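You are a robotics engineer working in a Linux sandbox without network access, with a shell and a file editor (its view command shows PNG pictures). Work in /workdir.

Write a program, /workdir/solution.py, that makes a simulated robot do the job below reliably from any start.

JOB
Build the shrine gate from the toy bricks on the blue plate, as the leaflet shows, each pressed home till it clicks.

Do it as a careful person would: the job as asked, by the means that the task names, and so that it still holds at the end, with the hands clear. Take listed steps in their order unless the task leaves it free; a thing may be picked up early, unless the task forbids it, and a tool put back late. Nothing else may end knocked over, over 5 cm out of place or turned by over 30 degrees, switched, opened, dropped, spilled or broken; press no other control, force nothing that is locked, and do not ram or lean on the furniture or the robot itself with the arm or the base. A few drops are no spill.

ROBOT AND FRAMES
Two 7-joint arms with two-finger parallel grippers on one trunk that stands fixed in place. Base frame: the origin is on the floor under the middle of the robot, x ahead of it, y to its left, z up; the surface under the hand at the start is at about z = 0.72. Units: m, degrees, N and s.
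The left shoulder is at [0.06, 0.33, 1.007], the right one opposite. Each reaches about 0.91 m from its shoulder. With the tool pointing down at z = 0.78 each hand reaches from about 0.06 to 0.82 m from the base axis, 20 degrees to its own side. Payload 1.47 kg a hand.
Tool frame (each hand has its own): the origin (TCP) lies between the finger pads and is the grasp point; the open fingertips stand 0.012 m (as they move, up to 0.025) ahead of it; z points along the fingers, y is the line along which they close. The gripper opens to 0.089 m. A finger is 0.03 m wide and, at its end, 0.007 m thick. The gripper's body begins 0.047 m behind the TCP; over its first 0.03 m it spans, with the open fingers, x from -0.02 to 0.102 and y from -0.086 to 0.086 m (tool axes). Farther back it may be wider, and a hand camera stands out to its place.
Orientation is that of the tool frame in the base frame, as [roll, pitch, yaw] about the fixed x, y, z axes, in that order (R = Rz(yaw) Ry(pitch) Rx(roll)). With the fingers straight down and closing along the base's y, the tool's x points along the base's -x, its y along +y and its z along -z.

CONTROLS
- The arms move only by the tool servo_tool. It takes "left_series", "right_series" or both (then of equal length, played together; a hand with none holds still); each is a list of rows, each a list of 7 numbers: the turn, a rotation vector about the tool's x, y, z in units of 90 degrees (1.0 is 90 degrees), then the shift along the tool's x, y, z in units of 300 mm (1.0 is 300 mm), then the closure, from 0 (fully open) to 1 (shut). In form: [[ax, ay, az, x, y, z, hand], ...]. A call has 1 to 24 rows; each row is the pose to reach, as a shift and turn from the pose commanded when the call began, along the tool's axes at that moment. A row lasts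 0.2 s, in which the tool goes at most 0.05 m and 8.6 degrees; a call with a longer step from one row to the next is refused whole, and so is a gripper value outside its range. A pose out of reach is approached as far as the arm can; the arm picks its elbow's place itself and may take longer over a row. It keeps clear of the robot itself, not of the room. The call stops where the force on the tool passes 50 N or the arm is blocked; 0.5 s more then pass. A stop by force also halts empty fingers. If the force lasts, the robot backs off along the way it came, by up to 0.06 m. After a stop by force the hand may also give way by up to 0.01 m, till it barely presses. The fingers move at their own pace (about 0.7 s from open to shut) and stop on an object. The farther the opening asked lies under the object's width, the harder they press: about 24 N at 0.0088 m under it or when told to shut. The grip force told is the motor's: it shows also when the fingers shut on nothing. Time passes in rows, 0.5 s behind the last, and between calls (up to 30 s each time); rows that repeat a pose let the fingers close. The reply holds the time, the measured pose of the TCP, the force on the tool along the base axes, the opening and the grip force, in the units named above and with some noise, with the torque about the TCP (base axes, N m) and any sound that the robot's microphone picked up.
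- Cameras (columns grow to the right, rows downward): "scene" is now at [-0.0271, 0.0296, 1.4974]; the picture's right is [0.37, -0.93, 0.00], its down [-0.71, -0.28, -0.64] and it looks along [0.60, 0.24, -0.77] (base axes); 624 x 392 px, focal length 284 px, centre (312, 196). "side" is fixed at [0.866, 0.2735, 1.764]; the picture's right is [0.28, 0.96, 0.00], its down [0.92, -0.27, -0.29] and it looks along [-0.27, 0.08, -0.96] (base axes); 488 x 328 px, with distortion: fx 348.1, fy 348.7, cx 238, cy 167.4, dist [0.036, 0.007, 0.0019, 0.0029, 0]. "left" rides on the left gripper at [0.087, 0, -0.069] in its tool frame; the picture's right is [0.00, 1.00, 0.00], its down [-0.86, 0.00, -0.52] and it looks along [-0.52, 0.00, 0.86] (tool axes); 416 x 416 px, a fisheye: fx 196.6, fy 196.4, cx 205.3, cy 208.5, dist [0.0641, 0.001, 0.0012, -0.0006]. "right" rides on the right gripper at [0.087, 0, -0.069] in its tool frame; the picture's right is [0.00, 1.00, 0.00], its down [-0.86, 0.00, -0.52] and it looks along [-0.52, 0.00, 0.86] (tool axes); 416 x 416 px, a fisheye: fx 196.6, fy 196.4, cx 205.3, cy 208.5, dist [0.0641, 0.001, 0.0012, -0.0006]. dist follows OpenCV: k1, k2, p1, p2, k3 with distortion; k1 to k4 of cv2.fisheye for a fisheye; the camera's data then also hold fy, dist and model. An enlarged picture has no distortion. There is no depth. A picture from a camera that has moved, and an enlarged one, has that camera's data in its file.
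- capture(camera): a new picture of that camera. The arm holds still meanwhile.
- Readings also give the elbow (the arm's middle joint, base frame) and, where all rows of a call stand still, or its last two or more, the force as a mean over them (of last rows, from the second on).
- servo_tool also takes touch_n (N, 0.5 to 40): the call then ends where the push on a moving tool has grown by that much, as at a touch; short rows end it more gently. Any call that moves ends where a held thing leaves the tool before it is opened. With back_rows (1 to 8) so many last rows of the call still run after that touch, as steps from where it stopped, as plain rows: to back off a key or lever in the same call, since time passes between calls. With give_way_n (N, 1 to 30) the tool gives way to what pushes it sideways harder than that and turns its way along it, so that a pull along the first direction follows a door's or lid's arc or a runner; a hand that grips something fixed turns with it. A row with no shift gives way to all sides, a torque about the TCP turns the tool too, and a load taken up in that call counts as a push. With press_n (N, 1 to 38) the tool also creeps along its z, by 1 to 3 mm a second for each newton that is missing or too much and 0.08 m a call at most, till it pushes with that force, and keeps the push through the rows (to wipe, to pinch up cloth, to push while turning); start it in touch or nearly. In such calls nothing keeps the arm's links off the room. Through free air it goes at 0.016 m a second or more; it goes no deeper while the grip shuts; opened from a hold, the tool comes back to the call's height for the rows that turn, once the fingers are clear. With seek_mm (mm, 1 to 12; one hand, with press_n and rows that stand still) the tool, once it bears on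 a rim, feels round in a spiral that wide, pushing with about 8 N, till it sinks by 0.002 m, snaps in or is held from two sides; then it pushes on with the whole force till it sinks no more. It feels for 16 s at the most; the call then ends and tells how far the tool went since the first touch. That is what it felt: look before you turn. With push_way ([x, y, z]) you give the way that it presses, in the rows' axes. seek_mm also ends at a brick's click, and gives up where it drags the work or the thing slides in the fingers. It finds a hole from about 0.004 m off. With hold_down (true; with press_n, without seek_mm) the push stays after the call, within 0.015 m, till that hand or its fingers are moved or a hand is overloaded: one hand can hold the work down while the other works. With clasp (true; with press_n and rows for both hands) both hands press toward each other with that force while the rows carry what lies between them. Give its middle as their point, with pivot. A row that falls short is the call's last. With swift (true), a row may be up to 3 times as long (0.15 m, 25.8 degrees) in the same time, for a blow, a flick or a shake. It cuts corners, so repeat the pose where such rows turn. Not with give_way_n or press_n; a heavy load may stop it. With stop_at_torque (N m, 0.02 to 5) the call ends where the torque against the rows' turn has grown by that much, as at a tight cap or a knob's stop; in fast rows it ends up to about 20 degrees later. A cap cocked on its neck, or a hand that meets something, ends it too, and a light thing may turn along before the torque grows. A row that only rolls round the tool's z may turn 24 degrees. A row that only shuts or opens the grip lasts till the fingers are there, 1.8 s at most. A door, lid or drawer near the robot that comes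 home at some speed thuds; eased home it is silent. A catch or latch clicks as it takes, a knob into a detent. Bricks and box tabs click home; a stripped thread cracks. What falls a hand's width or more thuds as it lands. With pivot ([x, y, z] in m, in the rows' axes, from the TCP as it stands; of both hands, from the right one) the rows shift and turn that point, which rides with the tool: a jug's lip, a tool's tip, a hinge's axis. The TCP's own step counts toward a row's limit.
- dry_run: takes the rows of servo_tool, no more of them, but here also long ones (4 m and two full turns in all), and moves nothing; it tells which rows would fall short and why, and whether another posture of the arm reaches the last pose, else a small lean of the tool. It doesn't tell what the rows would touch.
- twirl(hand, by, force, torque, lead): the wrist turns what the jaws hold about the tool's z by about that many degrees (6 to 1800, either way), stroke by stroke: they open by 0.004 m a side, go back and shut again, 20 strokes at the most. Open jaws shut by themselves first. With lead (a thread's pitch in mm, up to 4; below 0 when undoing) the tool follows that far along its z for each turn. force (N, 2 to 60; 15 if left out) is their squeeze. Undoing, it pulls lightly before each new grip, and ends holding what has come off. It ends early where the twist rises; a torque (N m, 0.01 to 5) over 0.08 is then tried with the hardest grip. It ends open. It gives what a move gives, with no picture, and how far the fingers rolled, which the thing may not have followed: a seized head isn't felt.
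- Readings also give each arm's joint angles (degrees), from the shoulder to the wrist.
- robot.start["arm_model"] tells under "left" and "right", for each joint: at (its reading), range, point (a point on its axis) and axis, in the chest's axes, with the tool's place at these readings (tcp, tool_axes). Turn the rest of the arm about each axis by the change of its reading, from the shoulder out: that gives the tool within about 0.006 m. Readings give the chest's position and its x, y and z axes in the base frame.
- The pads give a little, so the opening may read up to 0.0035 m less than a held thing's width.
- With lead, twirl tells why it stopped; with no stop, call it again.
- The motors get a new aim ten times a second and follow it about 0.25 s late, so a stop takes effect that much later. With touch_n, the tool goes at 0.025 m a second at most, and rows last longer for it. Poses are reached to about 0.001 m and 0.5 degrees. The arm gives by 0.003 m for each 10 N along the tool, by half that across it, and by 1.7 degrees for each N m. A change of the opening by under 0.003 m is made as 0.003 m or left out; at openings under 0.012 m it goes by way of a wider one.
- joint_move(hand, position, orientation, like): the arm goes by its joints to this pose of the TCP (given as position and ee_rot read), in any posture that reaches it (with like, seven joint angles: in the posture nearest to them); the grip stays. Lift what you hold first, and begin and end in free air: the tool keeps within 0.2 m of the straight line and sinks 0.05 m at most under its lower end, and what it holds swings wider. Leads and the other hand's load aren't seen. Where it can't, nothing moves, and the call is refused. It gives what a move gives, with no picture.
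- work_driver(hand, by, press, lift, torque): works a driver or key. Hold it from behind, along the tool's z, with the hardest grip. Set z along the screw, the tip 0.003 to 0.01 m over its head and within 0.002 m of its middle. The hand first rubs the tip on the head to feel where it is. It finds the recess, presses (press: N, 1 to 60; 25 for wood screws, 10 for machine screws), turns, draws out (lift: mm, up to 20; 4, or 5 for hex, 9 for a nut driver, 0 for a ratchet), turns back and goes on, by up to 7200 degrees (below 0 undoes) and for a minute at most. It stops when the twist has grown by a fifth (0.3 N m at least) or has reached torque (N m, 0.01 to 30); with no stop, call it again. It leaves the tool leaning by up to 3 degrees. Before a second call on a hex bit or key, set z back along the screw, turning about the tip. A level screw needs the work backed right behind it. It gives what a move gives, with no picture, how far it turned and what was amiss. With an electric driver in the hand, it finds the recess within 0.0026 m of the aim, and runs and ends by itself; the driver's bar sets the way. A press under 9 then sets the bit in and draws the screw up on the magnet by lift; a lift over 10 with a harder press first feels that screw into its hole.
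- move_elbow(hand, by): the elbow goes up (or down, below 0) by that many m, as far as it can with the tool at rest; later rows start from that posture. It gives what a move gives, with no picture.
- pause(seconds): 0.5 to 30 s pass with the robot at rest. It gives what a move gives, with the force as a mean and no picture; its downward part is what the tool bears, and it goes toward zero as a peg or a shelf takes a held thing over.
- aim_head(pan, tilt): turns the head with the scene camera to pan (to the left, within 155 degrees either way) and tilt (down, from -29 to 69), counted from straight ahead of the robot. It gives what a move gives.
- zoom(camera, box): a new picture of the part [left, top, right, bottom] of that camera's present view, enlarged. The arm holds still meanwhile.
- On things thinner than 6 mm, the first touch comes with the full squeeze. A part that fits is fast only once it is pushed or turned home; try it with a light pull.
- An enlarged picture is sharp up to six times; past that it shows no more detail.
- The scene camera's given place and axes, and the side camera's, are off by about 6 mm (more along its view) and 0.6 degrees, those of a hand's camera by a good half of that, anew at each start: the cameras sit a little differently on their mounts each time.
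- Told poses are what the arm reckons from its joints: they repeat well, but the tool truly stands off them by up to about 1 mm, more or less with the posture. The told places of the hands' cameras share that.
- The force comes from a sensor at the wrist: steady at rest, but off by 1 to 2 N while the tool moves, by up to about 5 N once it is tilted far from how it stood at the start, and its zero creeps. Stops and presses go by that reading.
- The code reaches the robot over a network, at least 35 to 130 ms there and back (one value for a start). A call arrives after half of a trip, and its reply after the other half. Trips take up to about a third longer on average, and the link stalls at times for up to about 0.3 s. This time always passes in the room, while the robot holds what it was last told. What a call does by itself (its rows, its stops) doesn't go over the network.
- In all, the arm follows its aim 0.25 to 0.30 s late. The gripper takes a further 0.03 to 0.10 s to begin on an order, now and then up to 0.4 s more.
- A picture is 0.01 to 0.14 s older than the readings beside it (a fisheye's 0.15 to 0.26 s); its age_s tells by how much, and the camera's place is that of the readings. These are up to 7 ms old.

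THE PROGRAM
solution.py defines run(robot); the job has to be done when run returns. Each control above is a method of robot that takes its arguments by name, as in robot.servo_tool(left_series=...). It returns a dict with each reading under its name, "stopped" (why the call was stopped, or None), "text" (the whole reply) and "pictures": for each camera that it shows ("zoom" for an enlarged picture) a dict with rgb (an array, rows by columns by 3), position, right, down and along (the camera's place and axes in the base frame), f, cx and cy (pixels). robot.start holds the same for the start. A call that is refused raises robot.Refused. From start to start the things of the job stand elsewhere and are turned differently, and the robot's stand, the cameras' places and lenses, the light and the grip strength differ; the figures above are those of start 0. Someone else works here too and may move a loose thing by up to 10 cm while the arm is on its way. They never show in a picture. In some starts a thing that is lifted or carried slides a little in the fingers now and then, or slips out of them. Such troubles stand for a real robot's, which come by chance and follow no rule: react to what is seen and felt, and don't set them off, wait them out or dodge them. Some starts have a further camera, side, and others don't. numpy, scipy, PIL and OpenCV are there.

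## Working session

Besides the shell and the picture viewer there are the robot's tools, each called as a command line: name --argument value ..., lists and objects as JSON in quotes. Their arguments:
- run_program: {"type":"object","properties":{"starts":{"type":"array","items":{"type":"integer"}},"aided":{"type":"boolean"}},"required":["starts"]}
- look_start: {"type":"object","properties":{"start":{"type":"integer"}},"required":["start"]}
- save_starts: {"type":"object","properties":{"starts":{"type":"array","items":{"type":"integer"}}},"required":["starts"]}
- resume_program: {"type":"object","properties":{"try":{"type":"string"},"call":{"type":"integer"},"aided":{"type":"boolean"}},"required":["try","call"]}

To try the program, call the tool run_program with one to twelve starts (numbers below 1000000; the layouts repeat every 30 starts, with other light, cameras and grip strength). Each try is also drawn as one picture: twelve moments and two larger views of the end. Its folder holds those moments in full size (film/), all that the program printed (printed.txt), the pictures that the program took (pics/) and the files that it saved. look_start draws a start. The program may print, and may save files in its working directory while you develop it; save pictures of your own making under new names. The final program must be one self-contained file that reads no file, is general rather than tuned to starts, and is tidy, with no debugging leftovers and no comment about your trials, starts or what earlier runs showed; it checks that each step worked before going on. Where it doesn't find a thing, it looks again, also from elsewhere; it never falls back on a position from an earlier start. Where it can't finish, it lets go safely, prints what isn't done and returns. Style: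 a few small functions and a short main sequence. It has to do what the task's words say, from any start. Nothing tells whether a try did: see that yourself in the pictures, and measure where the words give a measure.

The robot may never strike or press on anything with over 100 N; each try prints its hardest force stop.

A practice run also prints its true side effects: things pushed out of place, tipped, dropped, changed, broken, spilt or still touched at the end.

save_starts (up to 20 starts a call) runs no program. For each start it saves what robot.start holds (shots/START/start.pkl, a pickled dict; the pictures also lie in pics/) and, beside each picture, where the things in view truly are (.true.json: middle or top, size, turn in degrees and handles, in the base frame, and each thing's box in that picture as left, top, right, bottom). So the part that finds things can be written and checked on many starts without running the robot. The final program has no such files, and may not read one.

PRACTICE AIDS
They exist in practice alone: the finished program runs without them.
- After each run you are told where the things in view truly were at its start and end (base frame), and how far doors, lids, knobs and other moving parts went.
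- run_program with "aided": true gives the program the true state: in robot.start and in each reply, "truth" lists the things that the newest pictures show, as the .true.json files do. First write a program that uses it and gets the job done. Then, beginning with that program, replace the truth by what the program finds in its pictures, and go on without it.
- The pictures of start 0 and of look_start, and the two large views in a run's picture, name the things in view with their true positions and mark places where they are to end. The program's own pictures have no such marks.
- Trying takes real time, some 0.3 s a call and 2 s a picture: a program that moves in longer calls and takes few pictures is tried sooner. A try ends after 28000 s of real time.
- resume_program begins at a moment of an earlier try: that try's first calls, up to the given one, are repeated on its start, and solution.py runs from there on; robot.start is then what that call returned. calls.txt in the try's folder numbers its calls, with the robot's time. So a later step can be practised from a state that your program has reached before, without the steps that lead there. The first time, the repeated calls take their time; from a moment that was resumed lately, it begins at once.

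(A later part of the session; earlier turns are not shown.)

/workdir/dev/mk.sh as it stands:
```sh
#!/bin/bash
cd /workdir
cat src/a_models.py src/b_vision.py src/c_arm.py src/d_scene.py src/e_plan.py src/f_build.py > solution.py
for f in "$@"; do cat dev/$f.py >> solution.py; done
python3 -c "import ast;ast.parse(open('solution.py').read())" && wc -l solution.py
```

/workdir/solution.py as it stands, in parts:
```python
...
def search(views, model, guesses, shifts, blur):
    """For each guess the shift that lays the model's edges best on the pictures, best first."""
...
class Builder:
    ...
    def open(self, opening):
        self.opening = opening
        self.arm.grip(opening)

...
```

View /workdir/runs/051_start225/film.png

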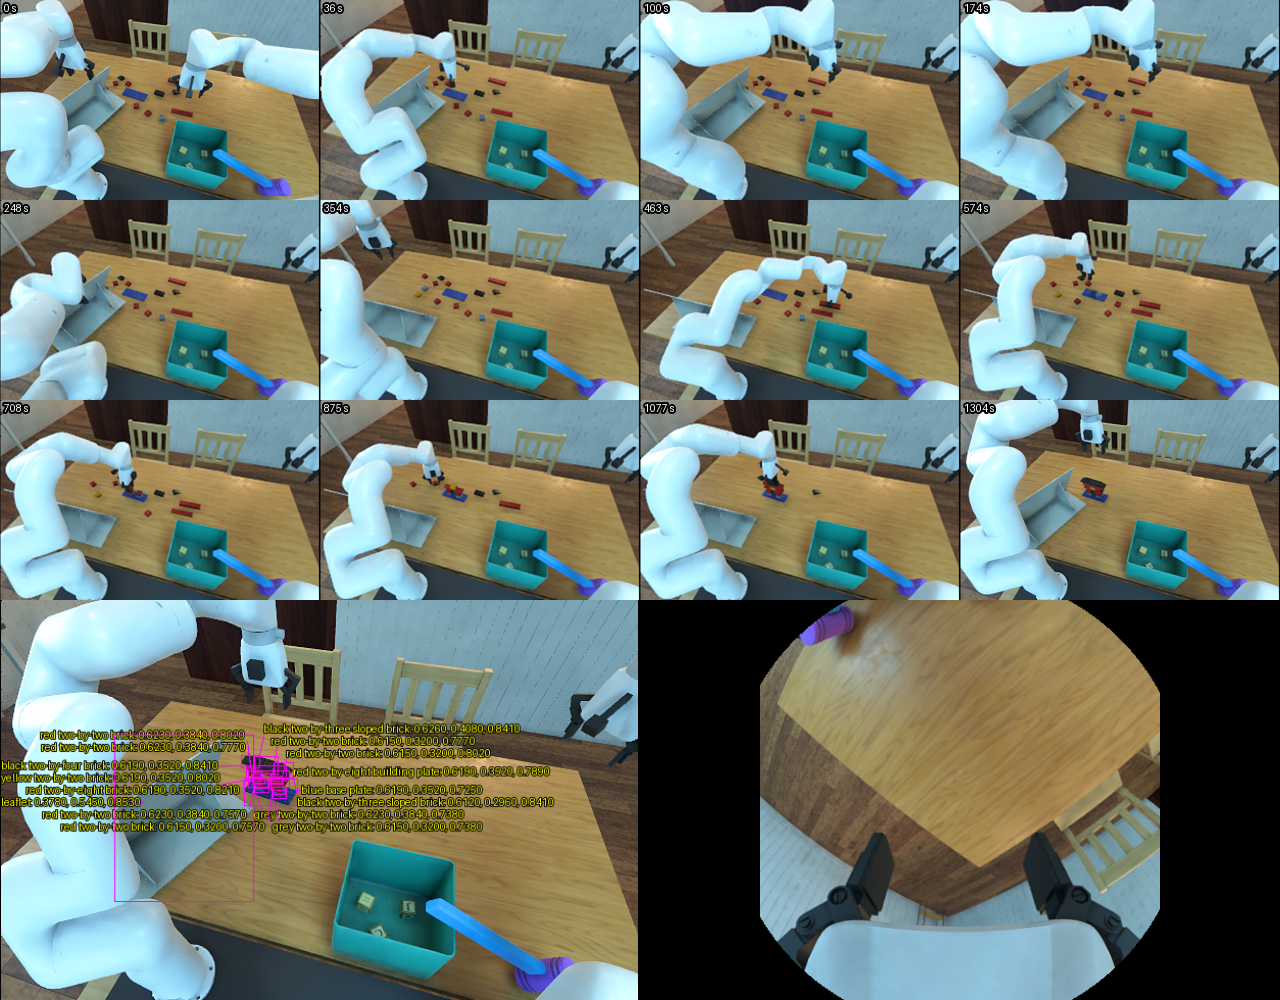

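View /workdir/runs/051_start231/film.png

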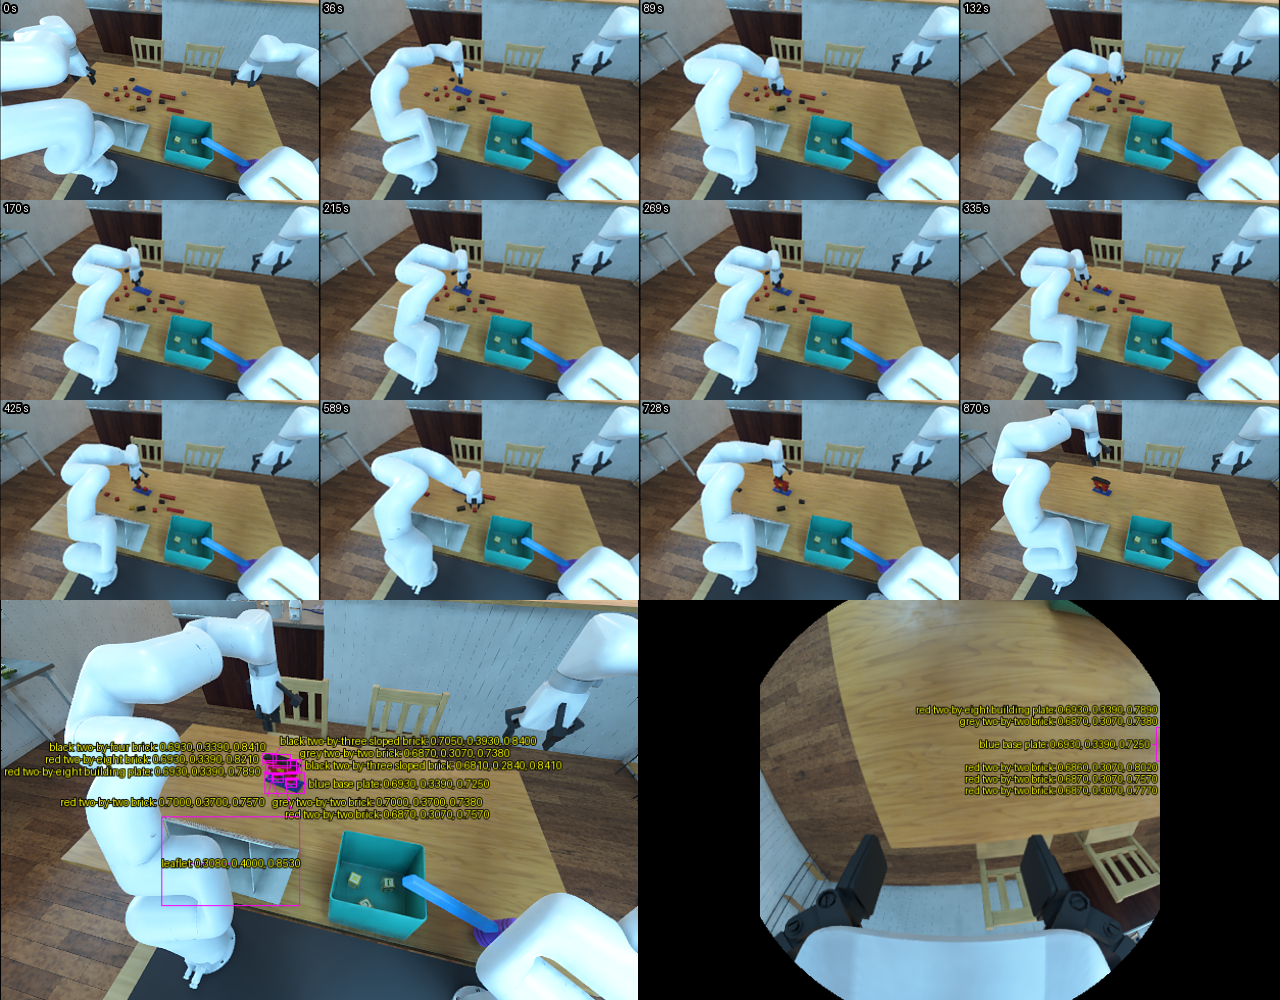

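```bash
cd /workdir && sed -n 455,620p solution.py; ls dev/*.py | head -60; cat dev/debug.py
```

```text
    span, way = norm(wrist), wrist / norm(wrist)
    out, up = (span ** 2 + UPPER_ARM ** 2 - FOREARM ** 2) / (2 * span), (0, 0, 1) - way * way[2]
    return SHOULDER + np.linspace(out * way + np.sqrt(max(0, UPPER_ARM ** 2 - out ** 2)) * up / norm(up), wrist, 10)


def span_of(tool):
    """How far the left arm's wrist is from its shoulder."""
    return norm(forearm(tool)[-1] - SHOULDER)


class Arm:
    """Smooth moves, guarded approaches and presses of one arm."""

    def __init__(self, robot, side):
        self.robot, self.side, self.closure, self.clicked, self.knocks = robot, side, 0.0, False, 0
        self.shoulder = SHOULDER * (1, 1 if side == "left" else -1, 1)
        self.note(robot.start)
        self.aim = self.tcp

    def note(self, reply):
        names = "position", "ee_rot", "gripper_width", "force", "elbow", "joint angles"
        position, angles, self.width, self.force, self.elbow, self.joints = (reply[f"{self.side}_{name}"] for name in names)
        self.tcp = pose(position, Rotation.from_euler("xyz", angles, degrees=True).as_rotvec())
        self.stopped, self.time = reply["stopped"], reply["time"]
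        self.knocks += "blocked" in str(self.stopped)
        for sound in re.findall("click|pop", str(reply.get("heard"))):
            self.clicked = sound == "click"

    def send(self, poses, loaded=False, **options):
        steps = inv(self.aim) @ np.array(poses)
        rows = [[*turn_of(step) / (np.pi / 2), *step[:3, 3] / 0.3, self.closure] for step in steps]
        try:
            self.note(self.robot.servo_tool(**{f"{self.side}_series": np.array(rows).tolist()}, **options))
        except self.robot.Refused as refusal:
            raise Setback(f"a move was refused ({refusal})") from refusal
        told, way = poses[-1], steps[-1, :3, 3]
        if self.stopped:
            share = (inv(self.aim) @ self.tcp)[:3, 3] @ way / max(way @ way, 1e-9)
            told = self.aim @ pose(share * way, share * turn_of(steps[-1]))
        gap = vector_of(inv(told) @ self.tcp)
        if loaded and not self.stopped:
            self.aim = told
        else:
            self.aim = told @ pose(0.3 * gap[:3], 0.3 * gap[3:]) if norm(gap[:3]) < 0.0015 else self.tcp

    def path(self, target, shares):
        start, end = to_polar(self.aim, self.shoulder), to_polar(target, self.shoulder)
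        return [from_polar(start + (end - start) * share, self.shoulder) for share in shares]

    def extent(self, target, stride):
        """In how many rows of that stride the way can be made."""
        way = np.array(self.path(target, np.linspace(0, 1, 9)))
        steps = inv(way[:-1]) @ way[1:]
        return 8 * max(max(norm(step[:3, 3]) / stride, norm(turn_of(step)) / (8 * DEG)) for step in steps)

    def move(self, target, settle=0):
        """Ease to a pose through free air."""
        while self.extent(target, 0.04) > 13:
            self.move(self.path(target, [0.5])[0])
        count = int(1.5 * self.extent(target, 0.04)) + 2
        shares = np.minimum(np.arange(1, count + settle + 1) / count, 1)
        self.send(self.path(target, shares ** 2 * (3 - 2 * shares)))
        if self.stopped or norm(self.tcp[:3, 3] - target[:3, 3]) > 0.01:
            raise Setback(f"the {self.side} arm did not get where it should ({self.stopped or 'it fell short'})")

    def swing(self, target, settle=0):
        """Move a long way, in stages where the tool's lean changes, and raise the elbow whenever it has sunk."""
        stages = int(norm(to_polar(target)[4:] - to_polar(self.aim)[4:]) / (15 * DEG)) + 1
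        for stage in self.path(target, np.arange(1, stages + 1) / stages):
            self.move(stage, settle)
            if self.elbow[2] < forearm(self.tcp)[0, 2] - 0.012:
                self.note(self.robot.move_elbow(hand=self.side, by=0.2))
                self.move(stage, settle)

    def unflip(self):
        """A strong lean can flip the wrist over, and then it soon meets its limits. Turn it back high over the table."""
        if self.joints[5] > 10 and abs(self.joints[4]) < 100:
            return
        with contextlib.suppress(Setback):
            self.move(raised(self.aim, 1.15 - self.aim[2, 3]))
        with contextlib.suppress(self.robot.Refused):
            self.note(self.robot.joint_move(hand=self.side, position=[0.62, self.shoulder[1], 1.15],
                                            orientation=[180, 0, 0], like=[0, 15, 0, 90, 0, 75, 0]))
        self.aim = self.tcp

    def approach(self, target, touch, stride=0.002, settle=0):
        """Go slowly to a pose; tell whether something was touched on the way."""
        count = min(20, int(self.extent(target, stride)) + 1)
        self.send(self.path(target, np.minimum(np.arange(1, count + settle + 1) / count, 1)), touch_n=touch)
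        return bool(self.stopped)

    def push(self, start, force):
        """Bear down with about that force. The loaded arm yields upward and outward and tilts, so aim the other way."""
        polar = to_polar(start, self.shoulder)
        radius, polar[2] = polar[0], self.tcp[2, 3]
        inward = 0.35 - (polar[2] - 0.8) - 0.6 * (radius - 0.63)
        tilt = (0.045 + 0.165 * (polar[2] - 0.8)) * DEG
        self.send([from_polar(polar + force * np.array([-0.0008 * inward, 0, -0.0008, 0, 0, tilt]), self.shoulder)] * 2, loaded=True)

    def press(self, home, most, jam=np.inf):
        """Push harder and harder till it clicks or the tool is past the height of home.

        Give up early, and tell False, where the tool sticks higher than jam over its home.
        """
        start, zero, first = self.aim, self.force[2], self.tcp[2, 3] - home
        for force in np.r_[5.3:27:5.3, 29.5:most + 5:2.5]:
            self.push(start, force)
            height = self.tcp[2, 3] - home
            self.clicked &= height < max(0.0015, first - 0.0015)
            stuck = force > 15 and height > max(jam, first - 0.0008)
            if stuck or self.clicked or self.stopped or height < -0.0015 or self.force[2] - zero > most - 2:
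                break
        self.push(start, 0)
        return not stuck

    def grip(self, opening):
        self.closure = float(np.clip(1 - opening / FULL_OPENING, 0, 1))
        self.send([self.aim])


class Eye:
    """The left hand's camera."""

    def __init__(self, robot, arm):
        self.robot, self.arm, self.lens = robot, arm, robot.start["pictures"]["left"]
        self.on_tool, self.mount = inv(arm.tcp) @ camera_pose(self.lens), np.eye(4)

    def view(self, picture):
        return View(picture, self.mount, (GRIPPER_BODY + fingers(self.arm.width)).at(self.arm.tcp).solids)

    def wide(self):
        return self.view(self.robot.capture(camera="left")["pictures"]["left"])

    def zoom(self, middle, half):
        size = np.array(self.lens["rgb"].shape[1::-1])
        half = np.clip(half, 0.08 * size[0], 0.28 * size[0])
        middle = np.clip(middle, half + 0.05 * size, 0.95 * size - half)
        box = [int(value) for value in (*middle - half, *middle + half)]
        return self.view(self.robot.zoom(camera="left", box=box)["pictures"]["zoom"])

    def look_at(self, points, margin=12):
        pixels = through_lens(self.lens, apply(inv(self.arm.tcp @ self.on_tool @ self.mount), points))
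        return self.zoom((pixels.min(0) + pixels.max(0)) / 2, np.ptp(pixels, axis=0).max() / 2 + margin)

    def calibrate(self, sightings, base):
        """Find how the camera sits on its mount from (view, pose) fits of the base plate; give the misfit in pixels."""
        corners = grid((-0.08, 0.08), (-0.032, 0.032), [PLATE])

        def misses(state):
            mount, plate = pose(state[:3], state[3:6]), raised(base @ level(*state[6:8], 0, state[9]), state[8])
            seen = [through_lens(view.lens, apply(inv(view.told @ mount) @ plate, corners))
                    - view.project(apply(fit, corners)) for view, fit in sightings]
            return np.r_[np.ravel(seen), state / (*[0.004] * 3, *[0.5 * DEG] * 3, 0.02, 0.02, 0.0005, 0.1)]

        result = least_squares(misses, np.zeros(10), x_scale=0.001)
        self.mount = pose(result.x[:3], result.x[3:6])
        return np.sqrt(np.mean(result.fun[:-10] ** 2))

# ---------------------------------------------------------------- what lies where

CELL, VOXEL = 0.0025, 0.003
MAP_X, MAP_Y = np.arange(0.25, 1.0, CELL), np.arange(-0.25, 0.92, CELL)
CELLS = grid(MAP_X, MAP_Y, [TABLE + 0.008])
CERTAIN, SURE, LIKELY = 0.63, 0.5, 0.35
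LEAFLET_TOP = TABLE + CARD_TOP[2, 3]

dev/col.py
dev/debug.py
dev/exp.py
dev/exp1.py
dev/geo.py
dev/heard.py
dev/lay.py
dev/leaf.py
dev/lib0.py
dev/mont.py
dev/moved.py
dev/press.py
dev/rep.py
dev/rolls.py
dev/slips.py
dev/solution_v6.py
dev/solution_v8.py
dev/solution_v9.py
dev/sub.py
dev/summ.py
dev/t1.py
dev/t10.py
dev/t11.py
dev/t12.py
dev/t13.py
dev/t14.py
dev/t15.py
dev/t16.py
dev/t17.py
dev/t18.py
dev/t19.py
dev/t2.py
dev/t20.py
dev/t21.py
dev/t22.py
dev/t23.py
dev/t24.py
dev/t25.py
dev/t26.py
dev/t27.py
dev/t28.py
dev/t28b.py
dev/t29.py
dev/t3.py
dev/t30.py
dev/t31.py
dev/t32.py
dev/t33.py
dev/t34.py
dev/t35.py
dev/t36.py
dev/t37.py
dev/t38.py
dev/t39.py
dev/t4.py
dev/t40.py
dev/t41.py
dev/t42.py
dev/t43.py
dev/t44.py


# ======== debugging layer (development only)
import pickle as _pk, time as _tm, os as _os
np.set_printoptions(precision=2, suppress=True, linewidth=200)
_U = np.array([1e3] * 3 + [1 / DEG] * 3)
class _Proxy:
    def __init__(s, robot):
        s._r = robot; s.start = robot.start; s.Refused = robot.Refused; s.log = []; s.states = []; s.n = 0; s.truth = robot.start.get('truth'); s.time = 0
    def __getattr__(s, name):
        f = getattr(s._r, name)
        def call(**kw):
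            r = f(**kw); s.n += 1; s.time = r.get('time', s.time)
            if r.get('pictures'): s.truth = r.get('truth')
            s.log.append((name, kw, r)); s.states.append(_state()); return r
        return call
_P = None; _B = None; _step = None
_KINDS = [BASE, *LOOSE_KINDS]
def _state():
    b = _B
    if b is None or not hasattr(b, 'eye'): return None
    pc = lambda p: p and (_KINDS.index(p.kind), p.pose.copy())
    return dict(base=b.scene.base, built=len(b.scene.built), loose=[pc(p) for p in b.scene.loose], room=b.scene.room, held=pc(b.held), mount=b.eye.mount, closure=b.arm.closure, opening=b.opening)
_init = Builder.__init__
def _dinit(s, robot):
    global _B
    _B = s; _init(s, robot)
Builder.__init__ = _dinit
def _resume(robot, folder, call, state_at=None):
    start, log, states = _pk.load(open(f'/workdir/{folder}/log.pkl', 'rb'))
    now = robot.start; robot.start = start; b = Builder(robot)
    b.arm.note(now if 'left_position' in now else [r for _, _, r in log[:call] if 'left_position' in r][-1]); b.arm.aim = b.arm.tcp
    st = states[(state_at or call) - 1]; pc = lambda p: p and Piece(_KINDS[p[0]], p[1])
    b.scene.base, b.scene.built, b.scene.loose, b.scene.room = st['base'], LEAFLET[:st['built']], [pc(p) for p in st['loose']], st['room']
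    b.held, b.eye.mount, b.arm.closure = pc(st['held']), st['mount'], st['closure']; b.opening = st['opening']
    robot.log, robot.states, robot.n = log[:call], states[:call], call
    return b
def _say(*a): print(f'[{_P.n} {_P.time:.0f}s]', *a)
def _draw(view, model, M, tag):
    im = cv2.resize(view.rgb.astype(np.uint8), None, fx=2, fy=2, interpolation=cv2.INTER_CUBIC)
    seen, px, n = view.edges(model.at(M))
    for u in px * 2 + .5: cv2.circle(im, tuple(u.round().astype(int)), 1, (0, 255, 0), -1)
    cv2.imwrite(f'ov_{_P.n:03d}_{tag}.jpg', im[..., ::-1])
_support = support
_last = []
def support(views, model, M):
    q = _support(views, model, M)
    _last.append(int(q * 100))
    return q
_polish = polish
def polish(views, model, fit, slack, anchor=None):
    n = len(_last); q, M = _polish(views, model, fit, slack, anchor); del _last[n:]
    _last.append(f'P{q * 100:.0f}'); _draw(views[-1], model, M, 'h' if anchor is not None else 'b'); return q, M
_bf = best_fit
def best_fit(*a):
    n = len(_last); r = _bf(*a); del _last[n:]; _last.append(int(r[0] * 100)); return r
_send = Arm.send
def _dsend(s, poses, **o):
    _send(s, poses, **o); r = _P.log[-1][2]
    if o or s.stopped or r.get('heard') or len(poses) == 1:
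        off = ''
        if getattr(_B, "held", None) and _step and _B.scene.base is not None:
            seat = _B.scene.base @ _step.seat; e = inv(seat) @ s.tcp @ _B.held.pose
            if norm(e[:3, 3]) < 0.03: off = f'off {e[:3, 3] * 1e3} tilt {e[:2, 2] / DEG} yaw {wrap(4 * yaw_of(e)) / 4 / DEG:.1f}'
        _say('   ', o.get('touch_n', 'L' * len(o)), 'z=%.4f' % s.tcp[2, 3], off, 'F', s.force, 'w', s.width, (s.stopped or '').split(':')[-1][:22], r.get('heard') or '')
Arm.send = _dsend
def _wrap(cls, name, post=None, pre=None):
    f = getattr(cls, name)
    def g(s, *a, **k):
        _last.clear(); c = pre(s, *a) if pre else None; t = _tm.process_time()
        try: r = f(s, *a, **k)
        except Setback as e:
            if post: _say(name, 'FAILED', e, _last)
            raise
        if post: _say(name, post(s, c, r, *a), _last, 'cpu %.1f' % (_tm.process_time() - t))
        return r
    setattr(cls, name, g)
_wrap(Eye, 'calibrate', lambda s, c, r, *a: f'rms {r:.2f} {vector_of(s.mount) * _U}')
_wrap(Scene, 'find_base', lambda s, c, r, *a: f'{s.base[:3, 3] * 1e3} {yaw_of(s.base) / DEG:.1f}')
_PU = [1e3, 1 / DEG, 1e3, 1 / DEG, 1 / DEG, 1 / DEG]
def _pp(p): return f"{p.kind.name.replace(' ', '')}({p.pose[0, 3]:.3f},{p.pose[1, 3]:.3f}," + (f"{yaw_of(p.pose) / DEG:.0f})" if p.standing else f"z{p.pose[2, 3]:.3f},up{p.pose[2, :3]})")
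_wrap(Scene, 'find_pieces', lambda s, c, r, *a: ' '.join(map(_pp, s.loose)))
_wrap(Scene, 'trace_of', lambda s, c, r, v, col: f'{col} {r}')
def _top(): return max([int(str(v).lstrip('P')) for v in _last], default=0)
def _fallen(s, c, r, views, kinds):
    if r:
        print('fallen', _P.n, _pp(s.loose[-1]), _top())
        for k in (1, 3, 5): _draw(views[k], s.loose[-1].kind.model, s.loose[-1].pose, f'fallen{k}')
    m = _top(); _last.clear(); return f'{r} {m}'
_wrap(Scene, 'add_stray', _fallen)
_wrap(Builder, 'pick', lambda s, c, r, g: f'w {s.arm.width}',
      lambda s, g: _say('PICK', _pp(g.piece), 'polar', to_polar(g.tool) * _PU, 'open', g.opening))
_wrap(Builder, 'feel_height', lambda s, c, r, *a: f'rise {(s.held.pose[2, 3] - c) * 1e3:.2f}', lambda s, *a: s.held.pose[2, 3])
_wrap(Builder, 'sight', lambda s, c, r, *a: f'held {vector_of(s.held.pose @ inv(c[0])) * _U} base {vector_of(inv(c[1]) @ s.scene.base) * _U}',
      lambda s, *a: (s.held.pose.copy(), s.scene.base.copy()))
_wrap(Builder, 'tamp', lambda s, c, r, *a: (print('tamp', len(s.scene.built), _P.n, r, 'clicks', c, s.arm.clicked), r)[1], lambda s, *a: s.arm.clicked)
_wrap(Builder, 'press_on', lambda s, c, r, *a: r or print('miss', len(s.scene.built), _P.n))
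def _pre_build(s, st):
    global _step
    _step = st; _say('==== STEP', LEAFLET.index(st), st.kind.name)
_wrap(Builder, 'build_in', None, _pre_build)
_wrap(Builder, 'put_down', lambda s, c, r, *a: f'{s.scene.loose[-1].pose[:2, 3] * 1e3} polar {to_polar(s.arm.tcp) * _PU}')
_wrap(Builder, 'recover', None, lambda s: print('  recover at', _P.n, 'step', len(s.scene.built)))
_wrap(Builder, 'carry_leaflet', None, lambda s, a, b: print('carry', _P.n, (vector_of(a) * _U).round(), '->', (vector_of(b) * _U).round()))
_run = run
def run(robot):
    global _P
    _P = _Proxy(robot)
    import sys as _sys
    _o = _sys.stdout; _sys.stdout = open('dbg.txt', 'w', buffering=1)
    try: _run(_P)
    finally:
        _pk.dump((_P.start, _P.log, _P.states), open('log.pkl', 'wb')); _say('end; cpu %.0f' % _tm.process_time())
        _sys.stdout = _o; print(''.join(l[:110].rstrip() + '\n' for l in open('dbg.txt') if not l.startswith('[')), end='')
```

```bash
cd /workdir && cmp solution.py runs/051_start231/solution.py && cmp solution.py dev/solution_v9.py && dev/mk.sh debug
```

```text
1580 solution.py
```

run_program --starts '[231,232]' --aided true

```text
start 231: the program ran to its end; ended at 938 s after 535 calls; force stops 0; side effects: none; picture: runs/052_start231/film.png
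truly, at the start (base frame, m): blue base plate middle [0.696, 0.339, 0.725], turned 77.0 degrees; grey two-by-two brick middle [0.653, 0.561, 0.732], turned -76.0 degrees; grey two-by-two brick middle [0.738, -0.009, 0.732], turned -60.0 degrees; red two-by-two brick middle [0.603, 0.336, 0.732], turned -86.0 degrees; red two-by-two brick middle [0.582, 0.602, 0.732], turned -97.0 degrees; red two-by-two brick middle [0.612, 0.439, 0.732], turned -91.0 degrees; red two-by-two brick middle [0.601, 0.252, 0.732], turned -66.0 degrees; red two-by-eight building plate middle [0.553, 0.035, 0.725], turned -91.0 degrees; yellow two-by-two brick middle [0.497, 0.355, 0.732], turned -80.0 degrees; red two-by-two brick middle [0.689, 0.485, 0.732], turned -59.0 degrees; red two-by-two brick middle [0.553, 0.498, 0.732], turned 119.0 degrees; red two-by-eight brick middle [0.668, 0.116, 0.732], turned 88.0 degrees; black two-by-four brick middle [0.508, 0.286, 0.732], turned -63.0 degrees; black two-by-three sloped brick middle [0.609, 0.149, 0.732], turned -82.0 degrees; black two-by-three sloped brick middle [0.805, 0.475, 0.732], turned 83.0 degrees; leaflet middle [0.308, 0.4, 0.853], turned 88.0 degrees
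truly, at the end (base frame, m): blue base plate middle [0.694, 0.337, 0.725], turned 78.0 degrees; grey two-by-two brick middle [0.7, 0.368, 0.738], turned -12.0 degrees; grey two-by-two brick middle [0.687, 0.306, 0.738], turned 78.0 degrees; red two-by-two brick middle [0.687, 0.306, 0.802], turned -12.0 degrees; red two-by-two brick middle [0.7, 0.368, 0.802], turned -12.0 degrees; red two-by-two brick middle [0.687, 0.306, 0.757], turned 168.0 degrees; red two-by-two brick middle [0.7, 0.368, 0.757], turned -12.0 degrees; red two-by-eight building plate middle [0.694, 0.337, 0.789], turned -102.0 degrees; yellow two-by-two brick middle [0.694, 0.337, 0.802], turned -102.0 degrees; red two-by-two brick middle [0.7, 0.368, 0.777], turned -12.0 degrees; red two-by-two brick middle [0.687, 0.306, 0.776], turned 168.0 degrees; red two-by-eight brick middle [0.694, 0.337, 0.821], turned 78.0 degrees; black two-by-four brick middle [0.694, 0.337, 0.841], turned -102.0 degrees; black two-by-three sloped brick middle [0.705, 0.392, 0.841], turned 78.0 degrees; black two-by-three sloped brick middle [0.682, 0.282, 0.841], turned -102.0 degrees; leaflet middle [0.308, 0.4, 0.853], turned 88.0 degrees
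Setback: the left arm did not get where it should (stopped in row 5 (left hand): the held thing left the tool;
  recover at 56 step 0
Setback: the left arm did not get where it should (stopped in row 7 (left hand): the held thing left the tool;
  recover at 75 step 0
Setback: the left arm did not get where it should (stopped in row 6 (left hand): the held thing left the tool;
  recover at 279 step 7
Setback: the left arm did not get where it should (stopped in row 8 (left hand): the held thing left the tool;
  recover at 326 step 8
fallen 345 black2x4brick(0.508,0.286,117) 64
tamp 10 449 True clicks False True
The shrine gate is built.

start 232: the program ran to its end; ended at 771 s after 465 calls; force stops 0; side effects: none; picture: runs/052_start232/film.png
truly, at the start (base frame, m): blue base plate middle [0.676, 0.339, 0.725], turned 71.0 degrees; grey two-by-two brick middle [0.596, 0.578, 0.732], turned -94.0 degrees; grey two-by-two brick middle [0.695, 0.042, 0.732], turned -79.0 degrees; red two-by-two brick middle [0.555, 0.411, 0.732], turned -90.0 degrees; red two-by-two brick middle [0.582, 0.662, 0.732], turned -50.0 degrees; red two-by-two brick middle [0.576, 0.342, 0.732], turned -84.0 degrees; red two-by-two brick middle [0.645, 0.123, 0.732], turned -107.0 degrees; red two-by-eight building plate middle [0.481, 0.071, 0.725], turned -105.0 degrees; yellow two-by-two brick middle [0.544, 0.542, 0.732], turned -75.0 degrees; red two-by-two brick middle [0.736, 0.502, 0.732], turned -124.0 degrees; red two-by-two brick middle [0.649, 0.482, 0.732], turned 88.0 degrees; red two-by-eight brick middle [0.807, 0.135, 0.732], turned 104.0 degrees; black two-by-four brick middle [0.563, 0.264, 0.732], turned -88.0 degrees; black two-by-three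 sloped brick middle [0.679, 0.195, 0.732], turned -73.0 degrees; black two-by-three sloped brick middle [0.81, 0.47, 0.732], turned 51.0 degrees; leaflet middle [0.388, 0.395, 0.853], turned 92.0 degrees
truly, at the end (base frame, m): blue base plate middle [0.673, 0.335, 0.725], turned 72.0 degrees; grey two-by-two brick middle [0.683, 0.366, 0.738], turned 162.0 degrees; grey two-by-two brick middle [0.663, 0.305, 0.738], turned -18.0 degrees; red two-by-two brick middle [0.683, 0.366, 0.802], turned -18.0 degrees; red two-by-two brick middle [0.663, 0.305, 0.802], turned 162.0 degrees; red two-by-two brick middle [0.683, 0.366, 0.757], turned -18.0 degrees; red two-by-two brick middle [0.663, 0.305, 0.777], turned -18.0 degrees; red two-by-eight building plate middle [0.673, 0.335, 0.789], turned -108.0 degrees; yellow two-by-two brick middle [0.673, 0.335, 0.802], turned -18.0 degrees; red two-by-two brick middle [0.683, 0.366, 0.776], turned -108.0 degrees; red two-by-two brick middle [0.663, 0.305, 0.757], turned -18.0 degrees; red two-by-eight brick middle [0.673, 0.335, 0.821], turned 72.0 degrees; black two-by-four brick middle [0.673, 0.335, 0.841], turned -108.0 degrees; black two-by-three sloped brick middle [0.69, 0.389, 0.841], turned 72.0 degrees; black two-by-three sloped brick middle [0.656, 0.282, 0.841], turned -108.0 degrees; leaflet middle [0.388, 0.395, 0.853], turned 92.0 degrees
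tamp 10 378 True clicks False True
The shrine gate is built.
```

```bash
cd /workdir && cp dev/solution_v9.py solution.py && cmp solution.py runs/051_start231/solution.py && echo restored && grep -n -E "open\(|pickle|imwrite|truth" solution.py | grep -v "self.open\|def open" ; for s in 231 232; do echo == $s; awk '{print $3,$4,$5,$6,$7,$8,$9}' runs/051_start$s/calls.txt | sort | uniq -c; cat runs/051_start$s/printed.txt; python3 - <<E
import re
L=[l for l in open('runs/052_start$s/dbg.txt') if ' F ' in l]
best=[]
for l in L:
    m=re.search(r'F \[([^\]]*)\]',l)
    f=[float(x) for x in m.group(1).replace(',',' ').split()]
    best.append((sum(x*x for x in f)**.5,l.strip()[:150]))
for b in sorted(best)[-4:]: print('%.1f'%b[0],b[1])
E
done
```

```text
restored
== 231
      6 s capture     
      1 s move_elbow     
    413 s servo_tool     
     69 s zoom     
Setback: the red 2x2 brick did not meet the studs of its seat.
The shrine gate is built.
29.3 [432 777s]     L z=0.8424 off [-0.23 -0.28  1.4 ] tilt [-0.11  0.19] yaw 0.0 F [-2.0, 0.6, 29.2] w 0.0316
29.3 [433 778s]     L z=0.8397 off [-0.16 -0.27 -1.3 ] tilt [-0.11  0.39] yaw 0.0 F [-0.3, 0.7, 29.3] w 0.0316
31.2 [446 797s]     L z=0.8588  F [-2.2, 0.9, 31.1] w 0.0
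31.5 [447 798s]     L z=0.8568  F [-1.6, 0.9, 31.4] w 0.0  click
== 232
      3 s capture     
      2 s move_elbow     
    387 s servo_tool     
     64 s zoom     
The shrine gate is built.
30.3 [366 619s]     L z=0.8598  F [-0.1, -0.1, 30.3] w 0.0
33.5 [368 621s]     L z=0.8577  F [0.9, 0.2, 33.5] w 0.0
34.2 [367 620s]     L z=0.8596  F [0.0, -0.2, 34.2] w 0.0
38.1 [369 622s]     L z=0.8576  F [-0.9, 0.7, 38.1] w 0.0
```

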